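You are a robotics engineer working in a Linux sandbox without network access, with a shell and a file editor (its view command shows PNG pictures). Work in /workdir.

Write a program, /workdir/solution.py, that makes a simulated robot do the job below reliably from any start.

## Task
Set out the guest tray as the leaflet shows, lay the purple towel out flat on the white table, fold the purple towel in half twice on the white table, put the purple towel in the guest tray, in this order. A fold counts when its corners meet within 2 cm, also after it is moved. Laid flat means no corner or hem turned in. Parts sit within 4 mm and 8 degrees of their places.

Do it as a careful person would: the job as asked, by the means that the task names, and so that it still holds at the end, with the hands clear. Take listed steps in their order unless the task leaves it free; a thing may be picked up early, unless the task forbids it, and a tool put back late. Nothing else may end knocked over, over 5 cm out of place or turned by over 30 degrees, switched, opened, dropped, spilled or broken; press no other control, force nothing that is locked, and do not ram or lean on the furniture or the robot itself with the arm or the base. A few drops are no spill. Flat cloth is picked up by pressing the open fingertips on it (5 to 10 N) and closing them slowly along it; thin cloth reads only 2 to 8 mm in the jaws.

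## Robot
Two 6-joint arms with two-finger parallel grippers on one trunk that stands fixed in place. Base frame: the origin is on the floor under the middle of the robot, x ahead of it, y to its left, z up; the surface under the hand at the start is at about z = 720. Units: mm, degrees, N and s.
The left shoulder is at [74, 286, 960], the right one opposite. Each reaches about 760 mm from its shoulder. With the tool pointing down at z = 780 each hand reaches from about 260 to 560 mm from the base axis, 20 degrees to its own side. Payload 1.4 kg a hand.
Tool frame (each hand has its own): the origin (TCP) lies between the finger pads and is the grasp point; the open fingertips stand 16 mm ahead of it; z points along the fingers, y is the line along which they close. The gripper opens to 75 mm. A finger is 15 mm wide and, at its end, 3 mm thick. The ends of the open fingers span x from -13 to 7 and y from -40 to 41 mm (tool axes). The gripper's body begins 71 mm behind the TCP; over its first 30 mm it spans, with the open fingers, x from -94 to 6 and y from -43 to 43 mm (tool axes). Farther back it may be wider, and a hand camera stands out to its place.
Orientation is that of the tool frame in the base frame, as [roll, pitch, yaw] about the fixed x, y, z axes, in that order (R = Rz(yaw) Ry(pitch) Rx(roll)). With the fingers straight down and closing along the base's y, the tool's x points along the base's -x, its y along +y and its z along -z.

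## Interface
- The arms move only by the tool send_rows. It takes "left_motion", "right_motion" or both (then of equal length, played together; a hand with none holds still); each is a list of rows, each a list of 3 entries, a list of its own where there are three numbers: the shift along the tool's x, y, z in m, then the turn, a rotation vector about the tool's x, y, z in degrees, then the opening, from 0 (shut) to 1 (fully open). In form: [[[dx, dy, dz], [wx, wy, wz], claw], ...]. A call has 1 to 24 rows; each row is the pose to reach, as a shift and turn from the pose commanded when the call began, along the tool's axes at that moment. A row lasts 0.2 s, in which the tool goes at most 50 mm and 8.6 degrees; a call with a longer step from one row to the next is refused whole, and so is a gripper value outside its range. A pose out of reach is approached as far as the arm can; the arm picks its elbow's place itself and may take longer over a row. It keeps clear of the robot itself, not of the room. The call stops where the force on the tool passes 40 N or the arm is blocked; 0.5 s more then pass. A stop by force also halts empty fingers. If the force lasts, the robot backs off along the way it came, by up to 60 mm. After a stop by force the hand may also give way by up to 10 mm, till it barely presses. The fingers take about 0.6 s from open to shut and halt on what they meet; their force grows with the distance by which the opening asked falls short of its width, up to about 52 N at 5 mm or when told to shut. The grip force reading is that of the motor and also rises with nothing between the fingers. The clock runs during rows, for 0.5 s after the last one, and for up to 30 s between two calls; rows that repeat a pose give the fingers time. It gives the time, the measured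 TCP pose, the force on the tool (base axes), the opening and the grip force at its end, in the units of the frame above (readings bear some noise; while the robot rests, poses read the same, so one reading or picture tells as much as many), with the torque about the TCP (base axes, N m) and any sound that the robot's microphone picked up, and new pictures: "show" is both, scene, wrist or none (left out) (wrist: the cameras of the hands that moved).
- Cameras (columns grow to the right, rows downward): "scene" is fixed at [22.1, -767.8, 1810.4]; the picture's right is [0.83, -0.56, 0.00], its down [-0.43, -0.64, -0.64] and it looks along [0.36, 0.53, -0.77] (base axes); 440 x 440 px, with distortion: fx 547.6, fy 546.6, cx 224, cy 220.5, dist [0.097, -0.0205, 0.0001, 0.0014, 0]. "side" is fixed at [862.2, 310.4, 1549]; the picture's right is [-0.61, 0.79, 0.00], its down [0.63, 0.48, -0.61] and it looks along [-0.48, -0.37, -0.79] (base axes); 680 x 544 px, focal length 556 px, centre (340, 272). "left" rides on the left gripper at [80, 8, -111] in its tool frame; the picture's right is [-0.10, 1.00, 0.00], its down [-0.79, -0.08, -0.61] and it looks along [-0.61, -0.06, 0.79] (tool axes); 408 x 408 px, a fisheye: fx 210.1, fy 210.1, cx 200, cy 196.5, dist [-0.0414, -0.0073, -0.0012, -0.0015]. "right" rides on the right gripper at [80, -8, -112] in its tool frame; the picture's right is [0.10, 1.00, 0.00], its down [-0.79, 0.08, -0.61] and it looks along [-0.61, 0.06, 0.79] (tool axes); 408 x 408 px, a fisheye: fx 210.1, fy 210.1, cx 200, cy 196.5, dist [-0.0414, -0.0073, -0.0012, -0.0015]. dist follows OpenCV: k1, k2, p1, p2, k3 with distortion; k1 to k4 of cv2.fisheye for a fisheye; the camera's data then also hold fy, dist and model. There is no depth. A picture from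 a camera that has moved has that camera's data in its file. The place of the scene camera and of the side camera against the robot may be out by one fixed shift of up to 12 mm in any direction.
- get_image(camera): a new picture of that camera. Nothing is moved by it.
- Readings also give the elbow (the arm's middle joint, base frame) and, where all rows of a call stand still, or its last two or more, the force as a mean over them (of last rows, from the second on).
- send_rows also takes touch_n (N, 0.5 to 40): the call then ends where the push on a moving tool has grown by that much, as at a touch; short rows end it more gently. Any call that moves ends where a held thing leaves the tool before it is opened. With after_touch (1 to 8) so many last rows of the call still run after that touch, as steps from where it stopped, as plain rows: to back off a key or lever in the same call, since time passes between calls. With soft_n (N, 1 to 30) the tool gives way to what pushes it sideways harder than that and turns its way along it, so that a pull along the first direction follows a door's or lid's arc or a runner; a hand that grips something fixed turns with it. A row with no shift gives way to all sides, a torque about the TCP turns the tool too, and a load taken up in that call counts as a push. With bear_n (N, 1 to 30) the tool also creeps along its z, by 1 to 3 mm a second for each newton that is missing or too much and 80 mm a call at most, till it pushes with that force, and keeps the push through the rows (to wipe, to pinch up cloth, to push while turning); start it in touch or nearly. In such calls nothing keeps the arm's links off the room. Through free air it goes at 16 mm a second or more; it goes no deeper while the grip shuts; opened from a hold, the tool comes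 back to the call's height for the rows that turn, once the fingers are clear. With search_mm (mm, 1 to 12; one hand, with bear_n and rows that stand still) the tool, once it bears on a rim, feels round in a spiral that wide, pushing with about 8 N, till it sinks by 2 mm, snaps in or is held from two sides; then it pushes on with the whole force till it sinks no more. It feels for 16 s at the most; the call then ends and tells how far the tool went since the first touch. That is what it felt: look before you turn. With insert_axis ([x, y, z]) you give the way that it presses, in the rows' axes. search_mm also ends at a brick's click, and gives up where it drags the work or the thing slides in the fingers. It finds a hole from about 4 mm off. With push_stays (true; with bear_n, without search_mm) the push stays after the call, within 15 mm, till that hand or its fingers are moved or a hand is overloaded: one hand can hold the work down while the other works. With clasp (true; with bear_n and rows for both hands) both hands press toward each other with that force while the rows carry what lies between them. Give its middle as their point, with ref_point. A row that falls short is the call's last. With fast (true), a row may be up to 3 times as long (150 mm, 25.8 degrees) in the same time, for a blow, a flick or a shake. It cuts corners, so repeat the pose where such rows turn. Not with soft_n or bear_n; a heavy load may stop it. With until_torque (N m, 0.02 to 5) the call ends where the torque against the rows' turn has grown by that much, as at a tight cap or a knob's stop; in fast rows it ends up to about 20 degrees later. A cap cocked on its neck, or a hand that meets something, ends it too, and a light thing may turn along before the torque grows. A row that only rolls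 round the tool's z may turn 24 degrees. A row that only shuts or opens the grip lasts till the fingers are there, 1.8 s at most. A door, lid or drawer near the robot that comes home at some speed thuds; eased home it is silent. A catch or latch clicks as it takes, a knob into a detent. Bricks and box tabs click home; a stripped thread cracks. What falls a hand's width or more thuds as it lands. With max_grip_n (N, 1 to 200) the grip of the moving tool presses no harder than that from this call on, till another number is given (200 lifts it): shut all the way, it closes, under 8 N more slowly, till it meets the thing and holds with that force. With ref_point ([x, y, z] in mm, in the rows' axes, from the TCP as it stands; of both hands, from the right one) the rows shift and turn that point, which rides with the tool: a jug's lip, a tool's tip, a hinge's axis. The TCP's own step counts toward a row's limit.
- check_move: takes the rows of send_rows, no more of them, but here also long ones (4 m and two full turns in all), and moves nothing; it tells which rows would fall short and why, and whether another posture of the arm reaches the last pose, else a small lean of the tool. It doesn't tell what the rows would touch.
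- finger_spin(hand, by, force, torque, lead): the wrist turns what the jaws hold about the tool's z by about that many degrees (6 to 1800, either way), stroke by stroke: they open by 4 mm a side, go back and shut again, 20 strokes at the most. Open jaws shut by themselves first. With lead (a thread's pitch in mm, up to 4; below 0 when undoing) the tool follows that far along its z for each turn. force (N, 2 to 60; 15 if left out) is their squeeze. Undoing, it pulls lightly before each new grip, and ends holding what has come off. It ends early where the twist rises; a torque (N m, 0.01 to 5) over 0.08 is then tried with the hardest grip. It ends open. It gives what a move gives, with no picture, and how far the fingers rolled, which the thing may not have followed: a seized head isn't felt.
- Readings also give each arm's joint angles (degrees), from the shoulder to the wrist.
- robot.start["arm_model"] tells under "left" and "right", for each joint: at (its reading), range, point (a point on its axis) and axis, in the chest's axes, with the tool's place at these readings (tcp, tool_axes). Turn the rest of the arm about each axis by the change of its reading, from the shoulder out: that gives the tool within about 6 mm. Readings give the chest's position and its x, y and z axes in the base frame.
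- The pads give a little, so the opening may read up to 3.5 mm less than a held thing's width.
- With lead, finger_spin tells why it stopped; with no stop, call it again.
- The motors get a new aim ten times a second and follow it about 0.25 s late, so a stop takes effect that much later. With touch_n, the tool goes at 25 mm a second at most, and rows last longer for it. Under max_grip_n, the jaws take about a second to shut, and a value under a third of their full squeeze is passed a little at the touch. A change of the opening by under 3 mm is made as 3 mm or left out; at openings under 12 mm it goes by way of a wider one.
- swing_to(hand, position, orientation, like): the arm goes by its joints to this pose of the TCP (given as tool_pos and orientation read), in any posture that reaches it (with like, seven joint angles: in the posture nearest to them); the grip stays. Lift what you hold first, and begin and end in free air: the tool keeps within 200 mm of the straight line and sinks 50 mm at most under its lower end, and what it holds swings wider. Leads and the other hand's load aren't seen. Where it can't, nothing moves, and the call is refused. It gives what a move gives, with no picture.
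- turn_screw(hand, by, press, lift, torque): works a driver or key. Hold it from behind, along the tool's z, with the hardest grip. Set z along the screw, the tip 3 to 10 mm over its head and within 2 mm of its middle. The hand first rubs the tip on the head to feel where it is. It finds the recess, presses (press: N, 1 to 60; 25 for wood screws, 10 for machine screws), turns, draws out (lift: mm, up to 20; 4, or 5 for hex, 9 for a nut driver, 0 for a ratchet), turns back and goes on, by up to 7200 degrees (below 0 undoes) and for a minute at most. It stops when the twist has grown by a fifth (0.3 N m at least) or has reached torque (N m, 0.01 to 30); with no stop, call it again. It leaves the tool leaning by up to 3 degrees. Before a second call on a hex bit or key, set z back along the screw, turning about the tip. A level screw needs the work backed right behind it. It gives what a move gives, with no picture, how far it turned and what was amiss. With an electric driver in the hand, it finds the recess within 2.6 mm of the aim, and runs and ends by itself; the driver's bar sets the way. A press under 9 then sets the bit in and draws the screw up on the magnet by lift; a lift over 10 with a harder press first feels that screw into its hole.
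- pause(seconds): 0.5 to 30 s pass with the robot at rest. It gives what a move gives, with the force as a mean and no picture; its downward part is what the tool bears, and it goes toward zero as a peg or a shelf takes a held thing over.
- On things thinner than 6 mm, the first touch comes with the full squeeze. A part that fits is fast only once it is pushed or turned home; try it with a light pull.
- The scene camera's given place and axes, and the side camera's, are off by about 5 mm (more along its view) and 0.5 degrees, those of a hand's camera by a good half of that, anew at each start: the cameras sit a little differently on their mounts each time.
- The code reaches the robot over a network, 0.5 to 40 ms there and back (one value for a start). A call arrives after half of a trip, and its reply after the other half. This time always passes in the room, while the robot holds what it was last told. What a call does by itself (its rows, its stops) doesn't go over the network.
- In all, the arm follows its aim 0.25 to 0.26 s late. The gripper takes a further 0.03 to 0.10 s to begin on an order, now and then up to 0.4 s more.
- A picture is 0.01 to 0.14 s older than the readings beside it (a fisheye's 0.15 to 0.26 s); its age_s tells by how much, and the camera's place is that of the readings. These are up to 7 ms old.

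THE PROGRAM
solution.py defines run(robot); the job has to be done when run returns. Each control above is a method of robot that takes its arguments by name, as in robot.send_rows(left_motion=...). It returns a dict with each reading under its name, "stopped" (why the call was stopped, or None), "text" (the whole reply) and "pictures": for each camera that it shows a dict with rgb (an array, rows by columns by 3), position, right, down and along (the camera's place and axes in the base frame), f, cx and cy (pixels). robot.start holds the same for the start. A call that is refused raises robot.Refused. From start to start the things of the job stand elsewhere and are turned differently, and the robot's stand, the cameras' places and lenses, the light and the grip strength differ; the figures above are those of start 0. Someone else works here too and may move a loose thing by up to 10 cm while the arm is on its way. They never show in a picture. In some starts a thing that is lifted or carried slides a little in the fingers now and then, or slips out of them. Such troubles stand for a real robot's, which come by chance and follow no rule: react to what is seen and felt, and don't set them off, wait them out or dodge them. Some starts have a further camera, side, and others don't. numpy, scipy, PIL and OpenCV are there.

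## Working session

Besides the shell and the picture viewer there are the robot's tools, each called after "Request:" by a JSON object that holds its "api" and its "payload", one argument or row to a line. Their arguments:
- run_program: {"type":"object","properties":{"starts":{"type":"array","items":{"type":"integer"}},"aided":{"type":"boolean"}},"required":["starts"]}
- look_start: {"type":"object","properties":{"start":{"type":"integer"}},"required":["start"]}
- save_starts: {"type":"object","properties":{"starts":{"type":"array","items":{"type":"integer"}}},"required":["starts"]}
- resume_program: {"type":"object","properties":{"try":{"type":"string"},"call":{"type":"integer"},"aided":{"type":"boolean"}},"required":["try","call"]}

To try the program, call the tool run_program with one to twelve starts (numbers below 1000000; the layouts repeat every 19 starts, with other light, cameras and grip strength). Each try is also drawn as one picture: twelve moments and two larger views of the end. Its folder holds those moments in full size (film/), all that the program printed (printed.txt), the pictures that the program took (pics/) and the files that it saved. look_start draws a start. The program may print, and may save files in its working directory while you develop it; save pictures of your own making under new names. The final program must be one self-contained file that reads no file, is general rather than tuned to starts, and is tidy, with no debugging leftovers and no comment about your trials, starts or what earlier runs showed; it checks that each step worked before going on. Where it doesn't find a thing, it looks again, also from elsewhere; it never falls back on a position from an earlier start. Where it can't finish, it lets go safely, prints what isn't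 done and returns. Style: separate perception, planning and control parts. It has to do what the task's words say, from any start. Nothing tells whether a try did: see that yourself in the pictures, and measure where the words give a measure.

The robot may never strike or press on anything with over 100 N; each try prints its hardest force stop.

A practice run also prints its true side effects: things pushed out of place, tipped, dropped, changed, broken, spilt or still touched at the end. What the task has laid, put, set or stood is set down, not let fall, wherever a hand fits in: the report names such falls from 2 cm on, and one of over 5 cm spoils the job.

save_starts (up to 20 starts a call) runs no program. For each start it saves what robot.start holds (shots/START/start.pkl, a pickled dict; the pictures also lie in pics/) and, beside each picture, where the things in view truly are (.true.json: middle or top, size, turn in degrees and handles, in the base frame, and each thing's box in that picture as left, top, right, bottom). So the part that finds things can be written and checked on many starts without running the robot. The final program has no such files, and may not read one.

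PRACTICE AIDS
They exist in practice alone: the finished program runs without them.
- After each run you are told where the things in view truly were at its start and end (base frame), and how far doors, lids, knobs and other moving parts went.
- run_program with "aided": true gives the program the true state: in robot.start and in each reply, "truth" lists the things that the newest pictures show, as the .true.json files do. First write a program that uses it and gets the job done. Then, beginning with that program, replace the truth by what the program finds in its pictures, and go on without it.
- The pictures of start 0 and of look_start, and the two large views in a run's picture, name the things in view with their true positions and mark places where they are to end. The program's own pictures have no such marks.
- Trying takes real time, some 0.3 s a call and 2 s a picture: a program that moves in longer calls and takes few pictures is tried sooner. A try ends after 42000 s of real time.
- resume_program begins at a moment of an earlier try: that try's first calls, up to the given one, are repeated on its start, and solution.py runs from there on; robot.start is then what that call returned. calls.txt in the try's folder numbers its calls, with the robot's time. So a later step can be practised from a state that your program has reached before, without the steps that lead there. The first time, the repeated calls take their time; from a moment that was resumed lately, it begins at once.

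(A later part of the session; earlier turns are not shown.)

Request:
{"api": "run_program", "payload": {
  "starts": [2,21,40,59,78,16,35,97,3,22,9,7],
  "aided": true
}}

```text
start 2: the program ran to its end; ended at 104 s after 71 calls; force stops 0; side effects: gt towel is still touched; picture: runs/011_start2/film.png
truly, at the start (base frame, mm): small shampoo bottle middle [415.0, -435.0, 770.0], turned -83.0 degrees; small conditioner bottle middle [488.0, -356.0, 770.0], turned -94.0 degrees; small body wash bottle middle [480.0, -435.0, 770.0], turned -97.0 degrees; small lotion bottle middle [415.0, -365.0, 770.0], turned -97.0 degrees; china soap dish middle [325.0, -373.0, 736.0], turned -88.0 degrees; guest soap middle [240.0, -445.0, 739.0], turned -92.0 degrees; cotton pad jar middle [354.0, -460.0, 756.0], turned -68.0 degrees; wooden jar lid middle [228.0, -370.0, 737.0], turned -88.0 degrees; purple towel middle [569.0, 234.0, 733.0], its own corners [[618.0, 57.0, 727.0], [711.0, 312.0, 723.0], [489.0, 411.0, 725.0], [426.0, 160.0, 723.0]], 54% lying open; white table top [565.0, -310.0, 720.0], turned -90.0 degrees; guest tray top [355.0, -105.0, 734.0], turned -90.0 degrees; bamboo guest tray middle [355.0, -162.0, 741.0], turned -90.0 degrees; green work board middle [345.0, -240.0, 724.0], turned -90.0 degrees
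truly, at the end (base frame, mm): small shampoo bottle middle [415.0, -435.0, 770.0], turned -83.0 degrees; small conditioner bottle middle [488.0, -356.0, 770.0], turned -94.0 degrees; small body wash bottle middle [480.0, -435.0, 770.0], turned -97.0 degrees; small lotion bottle middle [415.0, -365.0, 770.0], turned -97.0 degrees; china soap dish middle [325.0, -373.0, 736.0], turned -88.0 degrees; guest soap middle [240.0, -445.0, 739.0], turned -92.0 degrees; cotton pad jar middle [354.0, -460.0, 756.0], turned -68.0 degrees; wooden jar lid middle [228.0, -370.0, 737.0], turned -88.0 degrees; purple towel middle [356.0, 169.0, 728.0], its own corners [[264.0, 26.0, 723.0], [281.0, 300.0, 723.0], [338.0, 296.0, 728.0], [330.0, 40.0, 727.0]], 52% lying open; white table top [565.0, -310.0, 720.0], turned -90.0 degrees; guest tray top [355.0, -105.0, 734.0], turned -90.0 degrees; bamboo guest tray middle [355.0, -162.0, 741.0], turned -90.0 degrees; green work board middle [345.0, -240.0, 724.0], turned -90.0 degrees; guest tray leaflet middle [666.0, -341.0, 853.0], turned -91.0 degrees
failed, see out.txt

start 21: the program ran to its end; ended at 97 s after 71 calls; force stops 0; side effects: gt towel is still touched; picture: runs/011_start21/film.png
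truly, at the start (base frame, mm): small shampoo bottle middle [415.0, -435.0, 770.0], turned -83.0 degrees; small conditioner bottle middle [488.0, -356.0, 770.0], turned -94.0 degrees; small body wash bottle middle [480.0, -435.0, 770.0], turned -97.0 degrees; small lotion bottle middle [415.0, -365.0, 770.0], turned -97.0 degrees; china soap dish middle [325.0, -373.0, 736.0], turned -88.0 degrees; guest soap middle [240.0, -445.0, 739.0], turned -92.0 degrees; cotton pad jar middle [354.0, -460.0, 756.0], turned -68.0 degrees; wooden jar lid middle [228.0, -370.0, 737.0], turned -88.0 degrees; purple towel middle [569.0, 234.0, 733.0], its own corners [[618.0, 57.0, 727.0], [711.0, 312.0, 723.0], [489.0, 411.0, 725.0], [426.0, 160.0, 723.0]], 54% lying open; white table top [565.0, -310.0, 720.0], turned -90.0 degrees; guest tray top [355.0, -105.0, 734.0], turned -90.0 degrees; bamboo guest tray middle [355.0, -162.0, 741.0], turned -90.0 degrees; green work board middle [345.0, -240.0, 724.0], turned -90.0 degrees
truly, at the end (base frame, mm): small shampoo bottle middle [415.0, -435.0, 770.0], turned -83.0 degrees; small conditioner bottle middle [488.0, -356.0, 770.0], turned -94.0 degrees; small body wash bottle middle [480.0, -435.0, 770.0], turned -97.0 degrees; small lotion bottle middle [415.0, -365.0, 770.0], turned -97.0 degrees; china soap dish middle [325.0, -373.0, 736.0], turned -88.0 degrees; guest soap middle [240.0, -445.0, 739.0], turned -92.0 degrees; cotton pad jar middle [354.0, -460.0, 756.0], turned -68.0 degrees; wooden jar lid middle [228.0, -370.0, 737.0], turned -88.0 degrees; purple towel middle [358.0, 154.0, 729.0], its own corners [[243.0, 10.0, 723.0], [292.0, 270.0, 723.0], [353.0, 279.0, 736.0], [297.0, 19.0, 729.0]], 51% lying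 open; white table top [565.0, -310.0, 720.0], turned -90.0 degrees; guest tray top [355.0, -105.0, 734.0], turned -90.0 degrees; bamboo guest tray middle [355.0, -162.0, 741.0], turned -90.0 degrees; green work board middle [345.0, -240.0, 724.0], turned -90.0 degrees; guest tray leaflet middle [666.0, -341.0, 853.0], turned -91.0 degrees
failed, see out.txt

start 40: the program ran to its end; ended at 60 s after 40 calls; force stops 0; side effects: none; picture: runs/011_start40/film.png
truly, at the start (base frame, mm): small shampoo bottle middle [415.0, -435.0, 770.0], turned -83.0 degrees; small conditioner bottle middle [488.0, -356.0, 770.0], turned -94.0 degrees; small body wash bottle middle [480.0, -435.0, 770.0], turned -97.0 degrees; small lotion bottle middle [415.0, -365.0, 770.0], turned -97.0 degrees; china soap dish middle [325.0, -373.0, 736.0], turned -88.0 degrees; guest soap middle [240.0, -445.0, 739.0], turned -92.0 degrees; cotton pad jar middle [354.0, -460.0, 756.0], turned -68.0 degrees; wooden jar lid middle [228.0, -370.0, 737.0], turned -88.0 degrees; purple towel middle [569.0, 234.0, 733.0], its own corners [[618.0, 57.0, 727.0], [711.0, 312.0, 723.0], [489.0, 411.0, 725.0], [426.0, 160.0, 723.0]], 54% lying open; white table top [565.0, -310.0, 720.0], turned -90.0 degrees; guest tray top [355.0, -105.0, 734.0], turned -90.0 degrees; bamboo guest tray middle [355.0, -162.0, 741.0], turned -90.0 degrees; green work board middle [345.0, -240.0, 724.0], turned -90.0 degrees
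truly, at the end (base frame, mm): small shampoo bottle middle [415.0, -435.0, 770.0], turned -83.0 degrees; small conditioner bottle middle [488.0, -356.0, 770.0], turned -94.0 degrees; small body wash bottle middle [480.0, -435.0, 770.0], turned -97.0 degrees; small lotion bottle middle [415.0, -365.0, 770.0], turned -97.0 degrees; china soap dish middle [325.0, -373.0, 736.0], turned -88.0 degrees; guest soap middle [240.0, -445.0, 739.0], turned -92.0 degrees; cotton pad jar middle [354.0, -460.0, 756.0], turned -68.0 degrees; wooden jar lid middle [228.0, -370.0, 737.0], turned -88.0 degrees; purple towel middle [429.0, 186.0, 723.0], its own corners [[646.0, 68.0, 727.0], [627.0, 333.0, 723.0], [213.0, 295.0, 726.0], [240.0, 29.0, 723.0]], 100% lying open; white table top [565.0, -310.0, 720.0], turned -90.0 degrees; guest tray top [355.0, -105.0, 734.0], turned -90.0 degrees; bamboo guest tray middle [355.0, -162.0, 741.0], turned -90.0 degrees; green work board middle [345.0, -240.0, 724.0], turned -90.0 degrees; guest tray leaflet middle [666.0, -341.0, 853.0], turned -91.0 degrees
failed, see out.txt

start 59: the program ran to its end; ended at 61 s after 40 calls; force stops 0; side effects: none; picture: runs/011_start59/film.png
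truly, at the start (base frame, mm): small shampoo bottle middle [415.0, -435.0, 770.0], turned -83.0 degrees; small conditioner bottle middle [488.0, -356.0, 770.0], turned -94.0 degrees; small body wash bottle middle [480.0, -435.0, 770.0], turned -97.0 degrees; small lotion bottle middle [415.0, -365.0, 770.0], turned -97.0 degrees; china soap dish middle [325.0, -373.0, 736.0], turned -88.0 degrees; guest soap middle [240.0, -445.0, 739.0], turned -92.0 degrees; cotton pad jar middle [354.0, -460.0, 756.0], turned -68.0 degrees; wooden jar lid middle [228.0, -370.0, 737.0], turned -88.0 degrees; purple towel middle [569.0, 234.0, 733.0], its own corners [[618.0, 57.0, 727.0], [711.0, 312.0, 723.0], [489.0, 411.0, 725.0], [426.0, 160.0, 723.0]], 54% lying open; white table top [565.0, -310.0, 720.0], turned -90.0 degrees; guest tray top [355.0, -105.0, 734.0], turned -90.0 degrees; bamboo guest tray middle [355.0, -162.0, 741.0], turned -90.0 degrees; green work board middle [345.0, -240.0, 724.0], turned -90.0 degrees
truly, at the end (base frame, mm): small shampoo bottle middle [415.0, -435.0, 770.0], turned -83.0 degrees; small conditioner bottle middle [488.0, -356.0, 770.0], turned -94.0 degrees; small body wash bottle middle [480.0, -435.0, 770.0], turned -97.0 degrees; small lotion bottle middle [415.0, -365.0, 770.0], turned -97.0 degrees; china soap dish middle [325.0, -373.0, 736.0], turned -88.0 degrees; guest soap middle [240.0, -445.0, 739.0], turned -92.0 degrees; cotton pad jar middle [354.0, -460.0, 756.0], turned -68.0 degrees; wooden jar lid middle [228.0, -370.0, 737.0], turned -88.0 degrees; purple towel middle [426.0, 184.0, 723.0], its own corners [[644.0, 67.0, 727.0], [623.0, 334.0, 723.0], [208.0, 288.0, 725.0], [234.0, 31.0, 723.0]], 99% lying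 open; white table top [565.0, -310.0, 720.0], turned -90.0 degrees; guest tray top [355.0, -105.0, 734.0], turned -90.0 degrees; bamboo guest tray middle [355.0, -162.0, 741.0], turned -90.0 degrees; green work board middle [345.0, -240.0, 724.0], turned -90.0 degrees; guest tray leaflet middle [666.0, -341.0, 853.0], turned -91.0 degrees
failed, see out.txt

start 78: the program ran to its end; ended at 59 s after 40 calls; force stops 0; side effects: none; picture: runs/011_start78/film.png
truly, at the start (base frame, mm): small shampoo bottle middle [415.0, -435.0, 770.0], turned -83.0 degrees; small conditioner bottle middle [488.0, -356.0, 770.0], turned -94.0 degrees; small body wash bottle middle [480.0, -435.0, 770.0], turned -97.0 degrees; small lotion bottle middle [415.0, -365.0, 770.0], turned -97.0 degrees; china soap dish middle [325.0, -373.0, 736.0], turned -88.0 degrees; guest soap middle [240.0, -445.0, 739.0], turned -92.0 degrees; cotton pad jar middle [354.0, -460.0, 756.0], turned -68.0 degrees; wooden jar lid middle [228.0, -370.0, 737.0], turned -88.0 degrees; purple towel middle [569.0, 234.0, 733.0], its own corners [[618.0, 57.0, 727.0], [711.0, 312.0, 723.0], [489.0, 411.0, 725.0], [426.0, 160.0, 723.0]], 54% lying open; white table top [565.0, -310.0, 720.0], turned -90.0 degrees; guest tray top [355.0, -105.0, 734.0], turned -90.0 degrees; bamboo guest tray middle [355.0, -162.0, 741.0], turned -90.0 degrees; green work board middle [345.0, -240.0, 724.0], turned -90.0 degrees
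truly, at the end (base frame, mm): small shampoo bottle middle [415.0, -435.0, 770.0], turned -83.0 degrees; small conditioner bottle middle [488.0, -356.0, 770.0], turned -94.0 degrees; small body wash bottle middle [480.0, -435.0, 770.0], turned -97.0 degrees; small lotion bottle middle [415.0, -365.0, 770.0], turned -97.0 degrees; china soap dish middle [325.0, -373.0, 736.0], turned -88.0 degrees; guest soap middle [240.0, -445.0, 739.0], turned -92.0 degrees; cotton pad jar middle [354.0, -460.0, 756.0], turned -68.0 degrees; wooden jar lid middle [228.0, -370.0, 737.0], turned -88.0 degrees; purple towel middle [424.0, 183.0, 723.0], its own corners [[641.0, 66.0, 727.0], [622.0, 332.0, 723.0], [208.0, 292.0, 726.0], [232.0, 28.0, 723.0]], 99% lying open; white table top [565.0, -310.0, 720.0], turned -90.0 degrees; guest tray top [355.0, -105.0, 734.0], turned -90.0 degrees; bamboo guest tray middle [355.0, -162.0, 741.0], turned -90.0 degrees; green work board middle [345.0, -240.0, 724.0], turned -90.0 degrees; guest tray leaflet middle [666.0, -341.0, 853.0], turned -91.0 degrees
failed, see out.txt

start 16: the program ran to its end; ended at 54 s after 39 calls; force stops 0; side effects: none; picture: runs/011_start16/film.png
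truly, at the start (base frame, mm): small shampoo bottle middle [415.0, -335.0, 770.0], turned -83.0 degrees; small conditioner bottle middle [494.0, -282.0, 770.0], turned -4.0 degrees; small body wash bottle middle [480.0, -335.0, 770.0], turned -97.0 degrees; small lotion bottle middle [415.0, -265.0, 770.0], turned -97.0 degrees; china soap dish middle [325.0, -273.0, 736.0], turned -88.0 degrees; guest soap middle [240.0, -345.0, 739.0], turned -92.0 degrees; cotton pad jar middle [337.0, -353.0, 756.0], turned -90.0 degrees; wooden jar lid middle [228.0, -270.0, 737.0], turned -88.0 degrees; purple towel middle [537.0, 313.0, 733.0], its own corners [[638.0, 160.0, 727.0], [647.0, 431.0, 723.0], [405.0, 456.0, 725.0], [424.0, 199.0, 723.0]], 55% lying open; white table top [565.0, -210.0, 720.0], turned -90.0 degrees; guest tray top [355.0, -5.0, 734.0], turned -90.0 degrees; bamboo guest tray middle [355.0, -62.0, 741.0], turned -90.0 degrees; green work board middle [345.0, -140.0, 724.0], turned -90.0 degrees
truly, at the end (base frame, mm): small shampoo bottle middle [415.0, -335.0, 770.0], turned -83.0 degrees; small conditioner bottle middle [494.0, -282.0, 770.0], turned -4.0 degrees; small body wash bottle middle [480.0, -335.0, 770.0], turned -97.0 degrees; small lotion bottle middle [415.0, -265.0, 770.0], turned -97.0 degrees; china soap dish middle [325.0, -273.0, 736.0], turned -88.0 degrees; guest soap middle [240.0, -345.0, 739.0], turned -92.0 degrees; cotton pad jar middle [337.0, -353.0, 756.0], turned -90.0 degrees; wooden jar lid middle [228.0, -270.0, 737.0], turned -88.0 degrees; purple towel middle [426.0, 284.0, 723.0], its own corners [[641.0, 164.0, 727.0], [625.0, 430.0, 723.0], [210.0, 393.0, 725.0], [229.0, 141.0, 723.0]], 99% lying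 open; white table top [565.0, -210.0, 720.0], turned -90.0 degrees; guest tray top [355.0, -5.0, 734.0], turned -90.0 degrees; bamboo guest tray middle [355.0, -62.0, 741.0], turned -90.0 degrees; green work board middle [345.0, -140.0, 724.0], turned -90.0 degrees
failed, see out.txt

start 35: the program ran to its end; ended at 78 s after 58 calls; force stops 0; side effects: none; picture: runs/011_start35/film.png
truly, at the start (base frame, mm): small shampoo bottle middle [415.0, -335.0, 770.0], turned -83.0 degrees; small conditioner bottle middle [494.0, -282.0, 770.0], turned -4.0 degrees; small body wash bottle middle [480.0, -335.0, 770.0], turned -97.0 degrees; small lotion bottle middle [415.0, -265.0, 770.0], turned -97.0 degrees; china soap dish middle [325.0, -273.0, 736.0], turned -88.0 degrees; guest soap middle [240.0, -345.0, 739.0], turned -92.0 degrees; cotton pad jar middle [337.0, -353.0, 756.0], turned -90.0 degrees; wooden jar lid middle [228.0, -270.0, 737.0], turned -88.0 degrees; purple towel middle [537.0, 313.0, 733.0], its own corners [[638.0, 160.0, 727.0], [647.0, 431.0, 723.0], [405.0, 456.0, 725.0], [424.0, 199.0, 723.0]], 55% lying open; white table top [565.0, -210.0, 720.0], turned -90.0 degrees; guest tray top [355.0, -5.0, 734.0], turned -90.0 degrees; green work board middle [345.0, -140.0, 724.0], turned -90.0 degrees; bamboo guest tray middle [355.0, -62.0, 741.0], turned -90.0 degrees; guest tray leaflet middle [700.0, -156.0, 853.0], turned -93.0 degrees
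truly, at the end (base frame, mm): small shampoo bottle middle [415.0, -335.0, 770.0], turned -83.0 degrees; small conditioner bottle middle [494.0, -282.0, 770.0], turned -4.0 degrees; small body wash bottle middle [480.0, -335.0, 770.0], turned -97.0 degrees; small lotion bottle middle [415.0, -265.0, 770.0], turned -97.0 degrees; china soap dish middle [325.0, -273.0, 736.0], turned -88.0 degrees; guest soap middle [240.0, -345.0, 739.0], turned -92.0 degrees; cotton pad jar middle [337.0, -353.0, 756.0], turned -90.0 degrees; wooden jar lid middle [228.0, -270.0, 737.0], turned -88.0 degrees; purple towel middle [409.0, 277.0, 727.0], its own corners [[525.0, 145.0, 727.0], [508.0, 416.0, 723.0], [427.0, 419.0, 734.0], [430.0, 159.0, 735.0]], 51% lying open; white table top [565.0, -210.0, 720.0], turned -90.0 degrees; guest tray top [355.0, -5.0, 734.0], turned -90.0 degrees; bamboo guest tray middle [355.0, -62.0, 741.0], turned -90.0 degrees; green work board middle [345.0, -140.0, 724.0], turned -90.0 degrees; guest tray leaflet middle [700.0, -156.0, 853.0], turned -93.0 degrees

start 97: the program ran to its end; ended at 83 s after 64 calls; force stops 0; side effects: none; picture: runs/011_start97/film.png
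truly, at the start (base frame, mm): small shampoo bottle middle [415.0, -435.0, 770.0], turned -83.0 degrees; small conditioner bottle middle [488.0, -356.0, 770.0], turned -94.0 degrees; small body wash bottle middle [480.0, -435.0, 770.0], turned -97.0 degrees; small lotion bottle middle [415.0, -365.0, 770.0], turned -97.0 degrees; china soap dish middle [325.0, -373.0, 736.0], turned -88.0 degrees; guest soap middle [240.0, -445.0, 739.0], turned -92.0 degrees; cotton pad jar middle [354.0, -460.0, 756.0], turned -68.0 degrees; wooden jar lid middle [228.0, -370.0, 737.0], turned -88.0 degrees; purple towel middle [569.0, 234.0, 733.0], its own corners [[618.0, 57.0, 727.0], [711.0, 312.0, 723.0], [489.0, 411.0, 725.0], [426.0, 160.0, 723.0]], 54% lying open; white table top [565.0, -310.0, 720.0], turned -90.0 degrees; guest tray top [355.0, -105.0, 734.0], turned -90.0 degrees; bamboo guest tray middle [355.0, -162.0, 741.0], turned -90.0 degrees; green work board middle [345.0, -240.0, 724.0], turned -90.0 degrees
truly, at the end (base frame, mm): small shampoo bottle middle [415.0, -435.0, 770.0], turned -83.0 degrees; small conditioner bottle middle [488.0, -356.0, 770.0], turned -94.0 degrees; small body wash bottle middle [480.0, -435.0, 770.0], turned -97.0 degrees; small lotion bottle middle [415.0, -365.0, 770.0], turned -97.0 degrees; china soap dish middle [325.0, -373.0, 736.0], turned -88.0 degrees; guest soap middle [240.0, -445.0, 739.0], turned -92.0 degrees; cotton pad jar middle [354.0, -460.0, 756.0], turned -68.0 degrees; wooden jar lid middle [228.0, -370.0, 737.0], turned -88.0 degrees; purple towel middle [401.0, 177.0, 734.0], its own corners [[274.0, 90.0, 723.0], [322.0, 263.0, 729.0], [398.0, 302.0, 733.0], [318.0, 58.0, 728.0]], 41% lying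 open; white table top [565.0, -310.0, 720.0], turned -90.0 degrees; guest tray top [355.0, -105.0, 734.0], turned -90.0 degrees; bamboo guest tray middle [355.0, -162.0, 741.0], turned -90.0 degrees; green work board middle [345.0, -240.0, 724.0], turned -90.0 degrees

start 3: the program ran to its end; ended at 122 s after 97 calls; force stops 0; side effects: none; picture: runs/011_start3/film.png
truly, at the start (base frame, mm): small shampoo bottle middle [415.0, -535.0, 770.0], turned -83.0 degrees; small conditioner bottle middle [472.0, -473.0, 770.0], turned -117.0 degrees; small body wash bottle middle [494.0, -548.0, 770.0], turned 58.0 degrees; small lotion bottle middle [415.0, -465.0, 770.0], turned -97.0 degrees; china soap dish middle [325.0, -473.0, 736.0], turned -88.0 degrees; guest soap middle [240.0, -545.0, 739.0], turned -92.0 degrees; cotton pad jar middle [308.0, -548.0, 756.0], turned 90.0 degrees; wooden jar lid middle [228.0, -470.0, 737.0], turned -88.0 degrees; purple towel middle [564.0, 101.0, 733.0], its own corners [[630.0, -70.0, 727.0], [698.0, 193.0, 723.0], [467.0, 269.0, 725.0], [429.0, 14.0, 723.0]], 54% lying open; white table top [565.0, -410.0, 720.0], turned -90.0 degrees; guest tray top [355.0, -205.0, 734.0], turned -90.0 degrees; bamboo guest tray middle [355.0, -262.0, 741.0], turned -90.0 degrees; green work board middle [345.0, -340.0, 724.0], turned -90.0 degrees
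truly, at the end (base frame, mm): small shampoo bottle middle [415.0, -535.0, 770.0], turned -83.0 degrees; small conditioner bottle middle [472.0, -473.0, 770.0], turned -117.0 degrees; small body wash bottle middle [494.0, -548.0, 770.0], turned 58.0 degrees; small lotion bottle middle [415.0, -465.0, 770.0], turned -97.0 degrees; china soap dish middle [325.0, -473.0, 736.0], turned -88.0 degrees; guest soap middle [240.0, -545.0, 739.0], turned -92.0 degrees; cotton pad jar middle [308.0, -548.0, 756.0], turned 90.0 degrees; wooden jar lid middle [228.0, -470.0, 737.0], turned -88.0 degrees; purple towel middle [360.0, 294.0, 737.0], its own corners [[317.0, 276.0, 757.0], [276.0, 274.0, 723.0], [285.0, 302.0, 729.0], [315.0, 296.0, 777.0]], 26% lying open; white table top [565.0, -410.0, 720.0], turned -90.0 degrees; guest tray top [355.0, -205.0, 734.0], turned -90.0 degrees
failed, see out.txt

start 22: the program ran to its end; ended at 115 s after 87 calls; force stops 0; side effects: gt towel is still touched; picture: runs/011_start22/film.png
truly, at the start (base frame, mm): small shampoo bottle middle [415.0, -535.0, 770.0], turned -83.0 degrees; small conditioner bottle middle [472.0, -473.0, 770.0], turned -117.0 degrees; small body wash bottle middle [494.0, -548.0, 770.0], turned 58.0 degrees; small lotion bottle middle [415.0, -465.0, 770.0], turned -97.0 degrees; china soap dish middle [325.0, -473.0, 736.0], turned -88.0 degrees; guest soap middle [240.0, -545.0, 739.0], turned -92.0 degrees; cotton pad jar middle [308.0, -548.0, 756.0], turned 90.0 degrees; wooden jar lid middle [228.0, -470.0, 737.0], turned -88.0 degrees; purple towel middle [564.0, 101.0, 733.0], its own corners [[630.0, -70.0, 727.0], [697.0, 193.0, 723.0], [466.0, 270.0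, 725.0], [429.0, 14.0, 723.0]], 54% lying open; white table top [565.0, -410.0, 720.0], turned -90.0 degrees; guest tray top [355.0, -205.0, 734.0], turned -90.0 degrees; green work board middle [345.0, -340.0, 724.0], turned -90.0 degrees; bamboo guest tray middle [355.0, -262.0, 741.0], turned -90.0 degrees; guest tray leaflet middle [680.0, -424.0, 853.0], turned -94.0 degrees
truly, at the end (base frame, mm): small shampoo bottle middle [415.0, -535.0, 770.0], turned -83.0 degrees; small conditioner bottle middle [472.0, -473.0, 770.0], turned -117.0 degrees; small body wash bottle middle [494.0, -548.0, 770.0], turned 58.0 degrees; small lotion bottle middle [415.0, -465.0, 770.0], turned -97.0 degrees; china soap dish middle [325.0, -473.0, 736.0], turned -88.0 degrees; guest soap middle [240.0, -545.0, 739.0], turned -92.0 degrees; cotton pad jar middle [308.0, -548.0, 756.0], turned 90.0 degrees; wooden jar lid middle [228.0, -470.0, 737.0], turned -88.0 degrees; purple towel middle [385.0, 177.0, 734.0], its own corners [[363.0, 34.0, 726.0], [517.0, 223.0, 723.0], [522.0, 212.0, 732.0], [353.0, 59.0, 730.0]], 34% lying open; white table top [565.0, -410.0, 720.0], turned -90.0 degrees; guest tray top [355.0, -205.0, 734.0], turned -90.0 degrees

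start 9: the program ran to its end; ended at 112 s after 94 calls; force stops 0; side effects: none; picture: runs/011_start9/film.png
truly, at the start (base frame, mm): small shampoo bottle middle [515.0, -335.0, 770.0], turned -83.0 degrees; small conditioner bottle middle [580.0, -265.0, 770.0], turned -84.0 degrees; small body wash bottle middle [580.0, -335.0, 770.0], turned -97.0 degrees; small lotion bottle middle [515.0, -265.0, 770.0], turned -97.0 degrees; china soap dish middle [425.0, -273.0, 736.0], turned -88.0 degrees; guest soap middle [367.0, -366.0, 739.0], turned 102.0 degrees; cotton pad jar middle [437.0, -353.0, 756.0], turned -90.0 degrees; wooden jar lid middle [328.0, -270.0, 737.0], turned -88.0 degrees; purple towel middle [586.0, 359.0, 733.0], its own corners [[662.0, 192.0, 727.0], [714.0, 458.0, 723.0], [479.0, 522.0, 725.0], [456.0, 265.0, 723.0]], 54% lying open; guest tray top [455.0, -5.0, 734.0], turned -90.0 degrees; bamboo guest tray middle [455.0, -62.0, 741.0], turned -90.0 degrees; green work board middle [445.0, -140.0, 724.0], turned -90.0 degrees
truly, at the end (base frame, mm): small shampoo bottle middle [515.0, -335.0, 770.0], turned -83.0 degrees; small conditioner bottle middle [580.0, -265.0, 770.0], turned -84.0 degrees; small body wash bottle middle [580.0, -335.0, 770.0], turned -97.0 degrees; small lotion bottle middle [515.0, -265.0, 770.0], turned -97.0 degrees; china soap dish middle [425.0, -273.0, 736.0], turned -88.0 degrees; guest soap middle [367.0, -366.0, 739.0], turned 102.0 degrees; cotton pad jar middle [437.0, -353.0, 756.0], turned -90.0 degrees; wooden jar lid middle [328.0, -270.0, 737.0], turned -88.0 degrees; purple towel middle [358.0, 307.0, 737.0], its own corners [[305.0, 300.0, 745.0],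 [252.0, 273.0, 725.0], [276.0, 295.0, 725.0], [297.0, 315.0, 762.0]], 25% lying open; guest tray top [455.0, -5.0, 734.0], turned -90.0 degrees; bamboo guest tray middle [455.0, -62.0, 741.0], turned -90.0 degrees
failed, see out.txt

start 7: the program ran to its end; ended at 144 s after 105 calls; force stops 0; side effects: none; picture: runs/011_start7/film.png
truly, at the start (base frame, mm): small shampoo bottle middle [402.0, -365.0, 770.0], turned -173.0 degrees; small conditioner bottle middle [480.0, -265.0, 770.0], turned -84.0 degrees; small body wash bottle middle [480.0, -335.0, 770.0], turned -97.0 degrees; small lotion bottle middle [415.0, -265.0, 770.0], turned -97.0 degrees; china soap dish middle [325.0, -273.0, 736.0], turned -88.0 degrees; guest soap middle [240.0, -345.0, 739.0], turned -92.0 degrees; cotton pad jar middle [337.0, -353.0, 756.0], turned -90.0 degrees; wooden jar lid middle [228.0, -270.0, 737.0], turned -88.0 degrees; purple towel middle [464.0, 329.0, 733.0], its own corners [[498.0, 149.0, 727.0], [612.0, 396.0, 723.0], [398.0, 512.0, 725.0], [316.0, 268.0, 723.0]], 54% lying open; white table top [565.0, -210.0, 720.0], turned -90.0 degrees; guest tray top [355.0, -5.0, 734.0], turned -90.0 degrees; bamboo guest tray middle [355.0, -62.0, 741.0], turned -90.0 degrees; green work board middle [345.0, -140.0, 724.0], turned -90.0 degrees
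truly, at the end (base frame, mm): small shampoo bottle middle [402.0, -365.0, 770.0], turned -173.0 degrees; small conditioner bottle middle [480.0, -265.0, 770.0], turned -84.0 degrees; small body wash bottle middle [480.0, -335.0, 770.0], turned -97.0 degrees; small lotion bottle middle [415.0, -265.0, 770.0], turned -97.0 degrees; china soap dish middle [325.0, -273.0, 736.0], turned -88.0 degrees; guest soap middle [240.0, -345.0, 739.0], turned -92.0 degrees; cotton pad jar middle [337.0, -353.0, 756.0], turned -90.0 degrees; wooden jar lid middle [228.0, -270.0, 737.0], turned -88.0 degrees; purple towel middle [327.0, 303.0, 736.0], its own corners [[287.0, 281.0, 764.0], [254.0, 275.0, 722.0], [249.0, 277.0, 734.0], [275.0, 322.0, 777.0]], 27% lying open; white table top [565.0, -210.0, 720.0], turned -90.0 degrees; guest tray top [355.0, -5.0, 734.0], turned -90.0 degrees; bamboo guest tray middle [355.0, -62.0, 741.0], turned -90.0 degrees
failed, see out.txt
```

```bash
cd /workdir; for s in 2 21 40 59 78 16 35 97 3 22 9 7; do echo "== $s $(grep "^('" runs/011_start$s/out.txt) $(grep -o 'pinched [lr]\| w [0-9.]* g' runs/011_start$s/out.txt | grep -A1 pinched | tr -d '\n-' | sed 's/pinched//g; s/ g//g; s/ w//g')"; grep "FLAT\|FOLD\|FINAL\|Trace" runs/011_start$s/out.txt | sed 's/.*FLAT.*sides/  FLAT/' | cut -c1-170; done
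```

```text
== 2 ('F', 64, 18, 1)  l 7.2 r 9.4 l 12.2
  FLAT [265 412 259 406] top 738.0 open 0.97
  FOLD1 top-low [64. 14.] [57. -4.] top-tip [-11.4 -20.7] [-13.6  28.2]
Traceback (most recent call last):   File "solution.py", line 780, in run   File "solution.py", line 827, in experiment   File "<string>", line 24, in pinch2   File "solu
== 21 ('F', 64, 40, 1)  l 8.7 r 25.2 l 25.8
  FLAT [265 414 249 410] top 740.0 open 0.96
  FOLD1 top-low [54.  9.] [61.  9.] top-tip [-30.3 -22.8] [-11.   40.2]
Traceback (most recent call last):   File "solution.py", line 780, in run   File "solution.py", line 827, in experiment   File "<string>", line 24, in pinch2   File "solu
== 40 ('F', 40, 18, 1)  l 6.7
  FLAT [265 415 267 407] top 730.0 open 1.0
Traceback (most recent call last):   File "solution.py", line 780, in run   File "solution.py", line 812, in experiment   File "<string>", line 24, in pinch2   File "solu
== 59 ('F', 40, 40, 1)  l 4.0
  FLAT [267 417 258 411] top 743.0 open 0.99
Traceback (most recent call last):   File "solution.py", line 780, in run   File "solution.py", line 812, in experiment   File "<string>", line 24, in pinch2   File "solu
== 78 ('C', 40, 25, 1)  l 4.2
  FLAT [266 415 265 410] top 729.0 open 0.99
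Traceback (most recent call last):   File "solution.py", line 780, in run   File "solution.py", line 812, in experiment   File "<string>", line 24, in pinch2   File "solu
== 16 ('F', 40, 30, 1)  l 3.2
  FLAT [266 416 252 412] top 746.0 open 0.99
Traceback (most recent call last):   File "solution.py", line 780, in run   File "solution.py", line 812, in experiment   File "<string>", line 24, in pinch2   File "solu
== 35 ('C', 64, 25, 1)  l 9.0 r 4.3 l 4.3
  FLAT [269 416 264 400] top 734.0 open 0.99
  FOLD1 top-low [-95.  14.] [-81.   3.] top-tip [-17.5 -13.4] [-8.2 29. ]
== 97 ('F', 64, 30, 2)  r 6.7 l 7.4 r 8.1 l 7.0
  FLAT [271 355 271 389] top 747.0 open 0.9
  FOLD1 top-low [ 44. -32.] [76. 39.] top-tip [-24.5 -10.5] [-8.  18.1]
== 3 ('F', 48, 30, 2)  r 7.1 l 6.8 r 14.6 l 14.9 r 56.4 l 42.8
  FLAT [272 408 270 409] top 732.0 open 1.0
  FOLD1 top-low [31.  1.] [18.  3.] top-tip [-31.7 -19. ] [-38.3  23.1]
  FOLD2 top-low [35.5 -2. ] pairs [-2. 20.] [ 9. 28.] top-tip [[-28.8 -24.5]
Traceback (most recent call last):   File "solution.py", line 780, in run   File "solution.py", line 840, in experiment   File "solution.py", line 640, in move   File "so
== 22 ('C', 40, 18, 2)  r 5.6 l 4.0 r 5.6 l 6.0 l 66.4 r 50.4
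  FLAT [272 410 268 402] top 731.0 open 0.99
  FOLD1 top-low [-14.   7.] [ 8. -9.] top-tip [ 25.4 -25.8] [58.2 13.6]
  FOLD2 top-low [-161.5 -171. ] pairs [-10.  25.] [  5. -11.] top-tip [[-130.2 -129.5]
== 9 ('F', 48, 25, 1)  l 5.0 r 16.0 l 14.3 r 8.6 l 4.2
  FLAT [271 415 269 367] top 747.0 open 0.95
  FOLD1 top-low [20.  7.] [60.  6.] top-tip [-37.7 -18.6] [-1.2 31.5]
  FOLD2 top-low [37.  23.5] pairs [-8. 15.] [24. 22.] top-tip [[-13.8 -25.2]
Traceback (most recent call last):   File "solution.py", line 780, in run   File "solution.py", line 840, in experiment   File "solution.py", line 640, in move   File "so
== 7 ('F', 40, 25, 1)  l 14.8 l 3.9 r 8.6 l 3.5 r 8.2 l 7.0
  FLAT [268 417 266 385] top 737.0 open 0.95
  FOLD1 top-low [27.  8.] [-15. -11.] top-tip [-29.4 -15.5] [-62.   12.9]
  FOLD2 top-low [29.5 25.5] pairs [-12.  41.] [-5.  2.] top-tip [[-12.5 -40.8]
Traceback (most recent call last):   File "solution.py", line 780, in run   File "solution.py", line 840, in experiment   File "solution.py", line 640, in move   File "so
```

```bash
cd /workdir && ls src exp && wc -l src/*.py exp/*.py
```

```text
exp:
__pycache__
base0.py
base1.py
cloth.py
cloth2.py
dev.py
e1.py
e2.py
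e3.py
e4.py
e5.py
e6.py
e7.py
e8.py
e9.py
trk.py

src:
a_geometry.py
b_shapes.py
c_camera.py
d_tray.py
g_kinematics.py
h_plan.py
j_control.py
k_scene.py
   93 src/a_geometry.py
   30 src/b_shapes.py
  177 src/c_camera.py
  100 src/d_tray.py
  100 src/g_kinematics.py
   16 src/h_plan.py
  143 src/j_control.py
   72 src/k_scene.py
   31 exp/base0.py
   86 exp/base1.py
   72 exp/cloth.py
   58 exp/cloth2.py
   48 exp/dev.py
   19 exp/e1.py
   20 exp/e2.py
   52 exp/e3.py
   17 exp/e4.py
   36 exp/e5.py
   23 exp/e6.py
   43 exp/e7.py
   79 exp/e8.py
   63 exp/e9.py
  102 exp/trk.py
 1480 total
```

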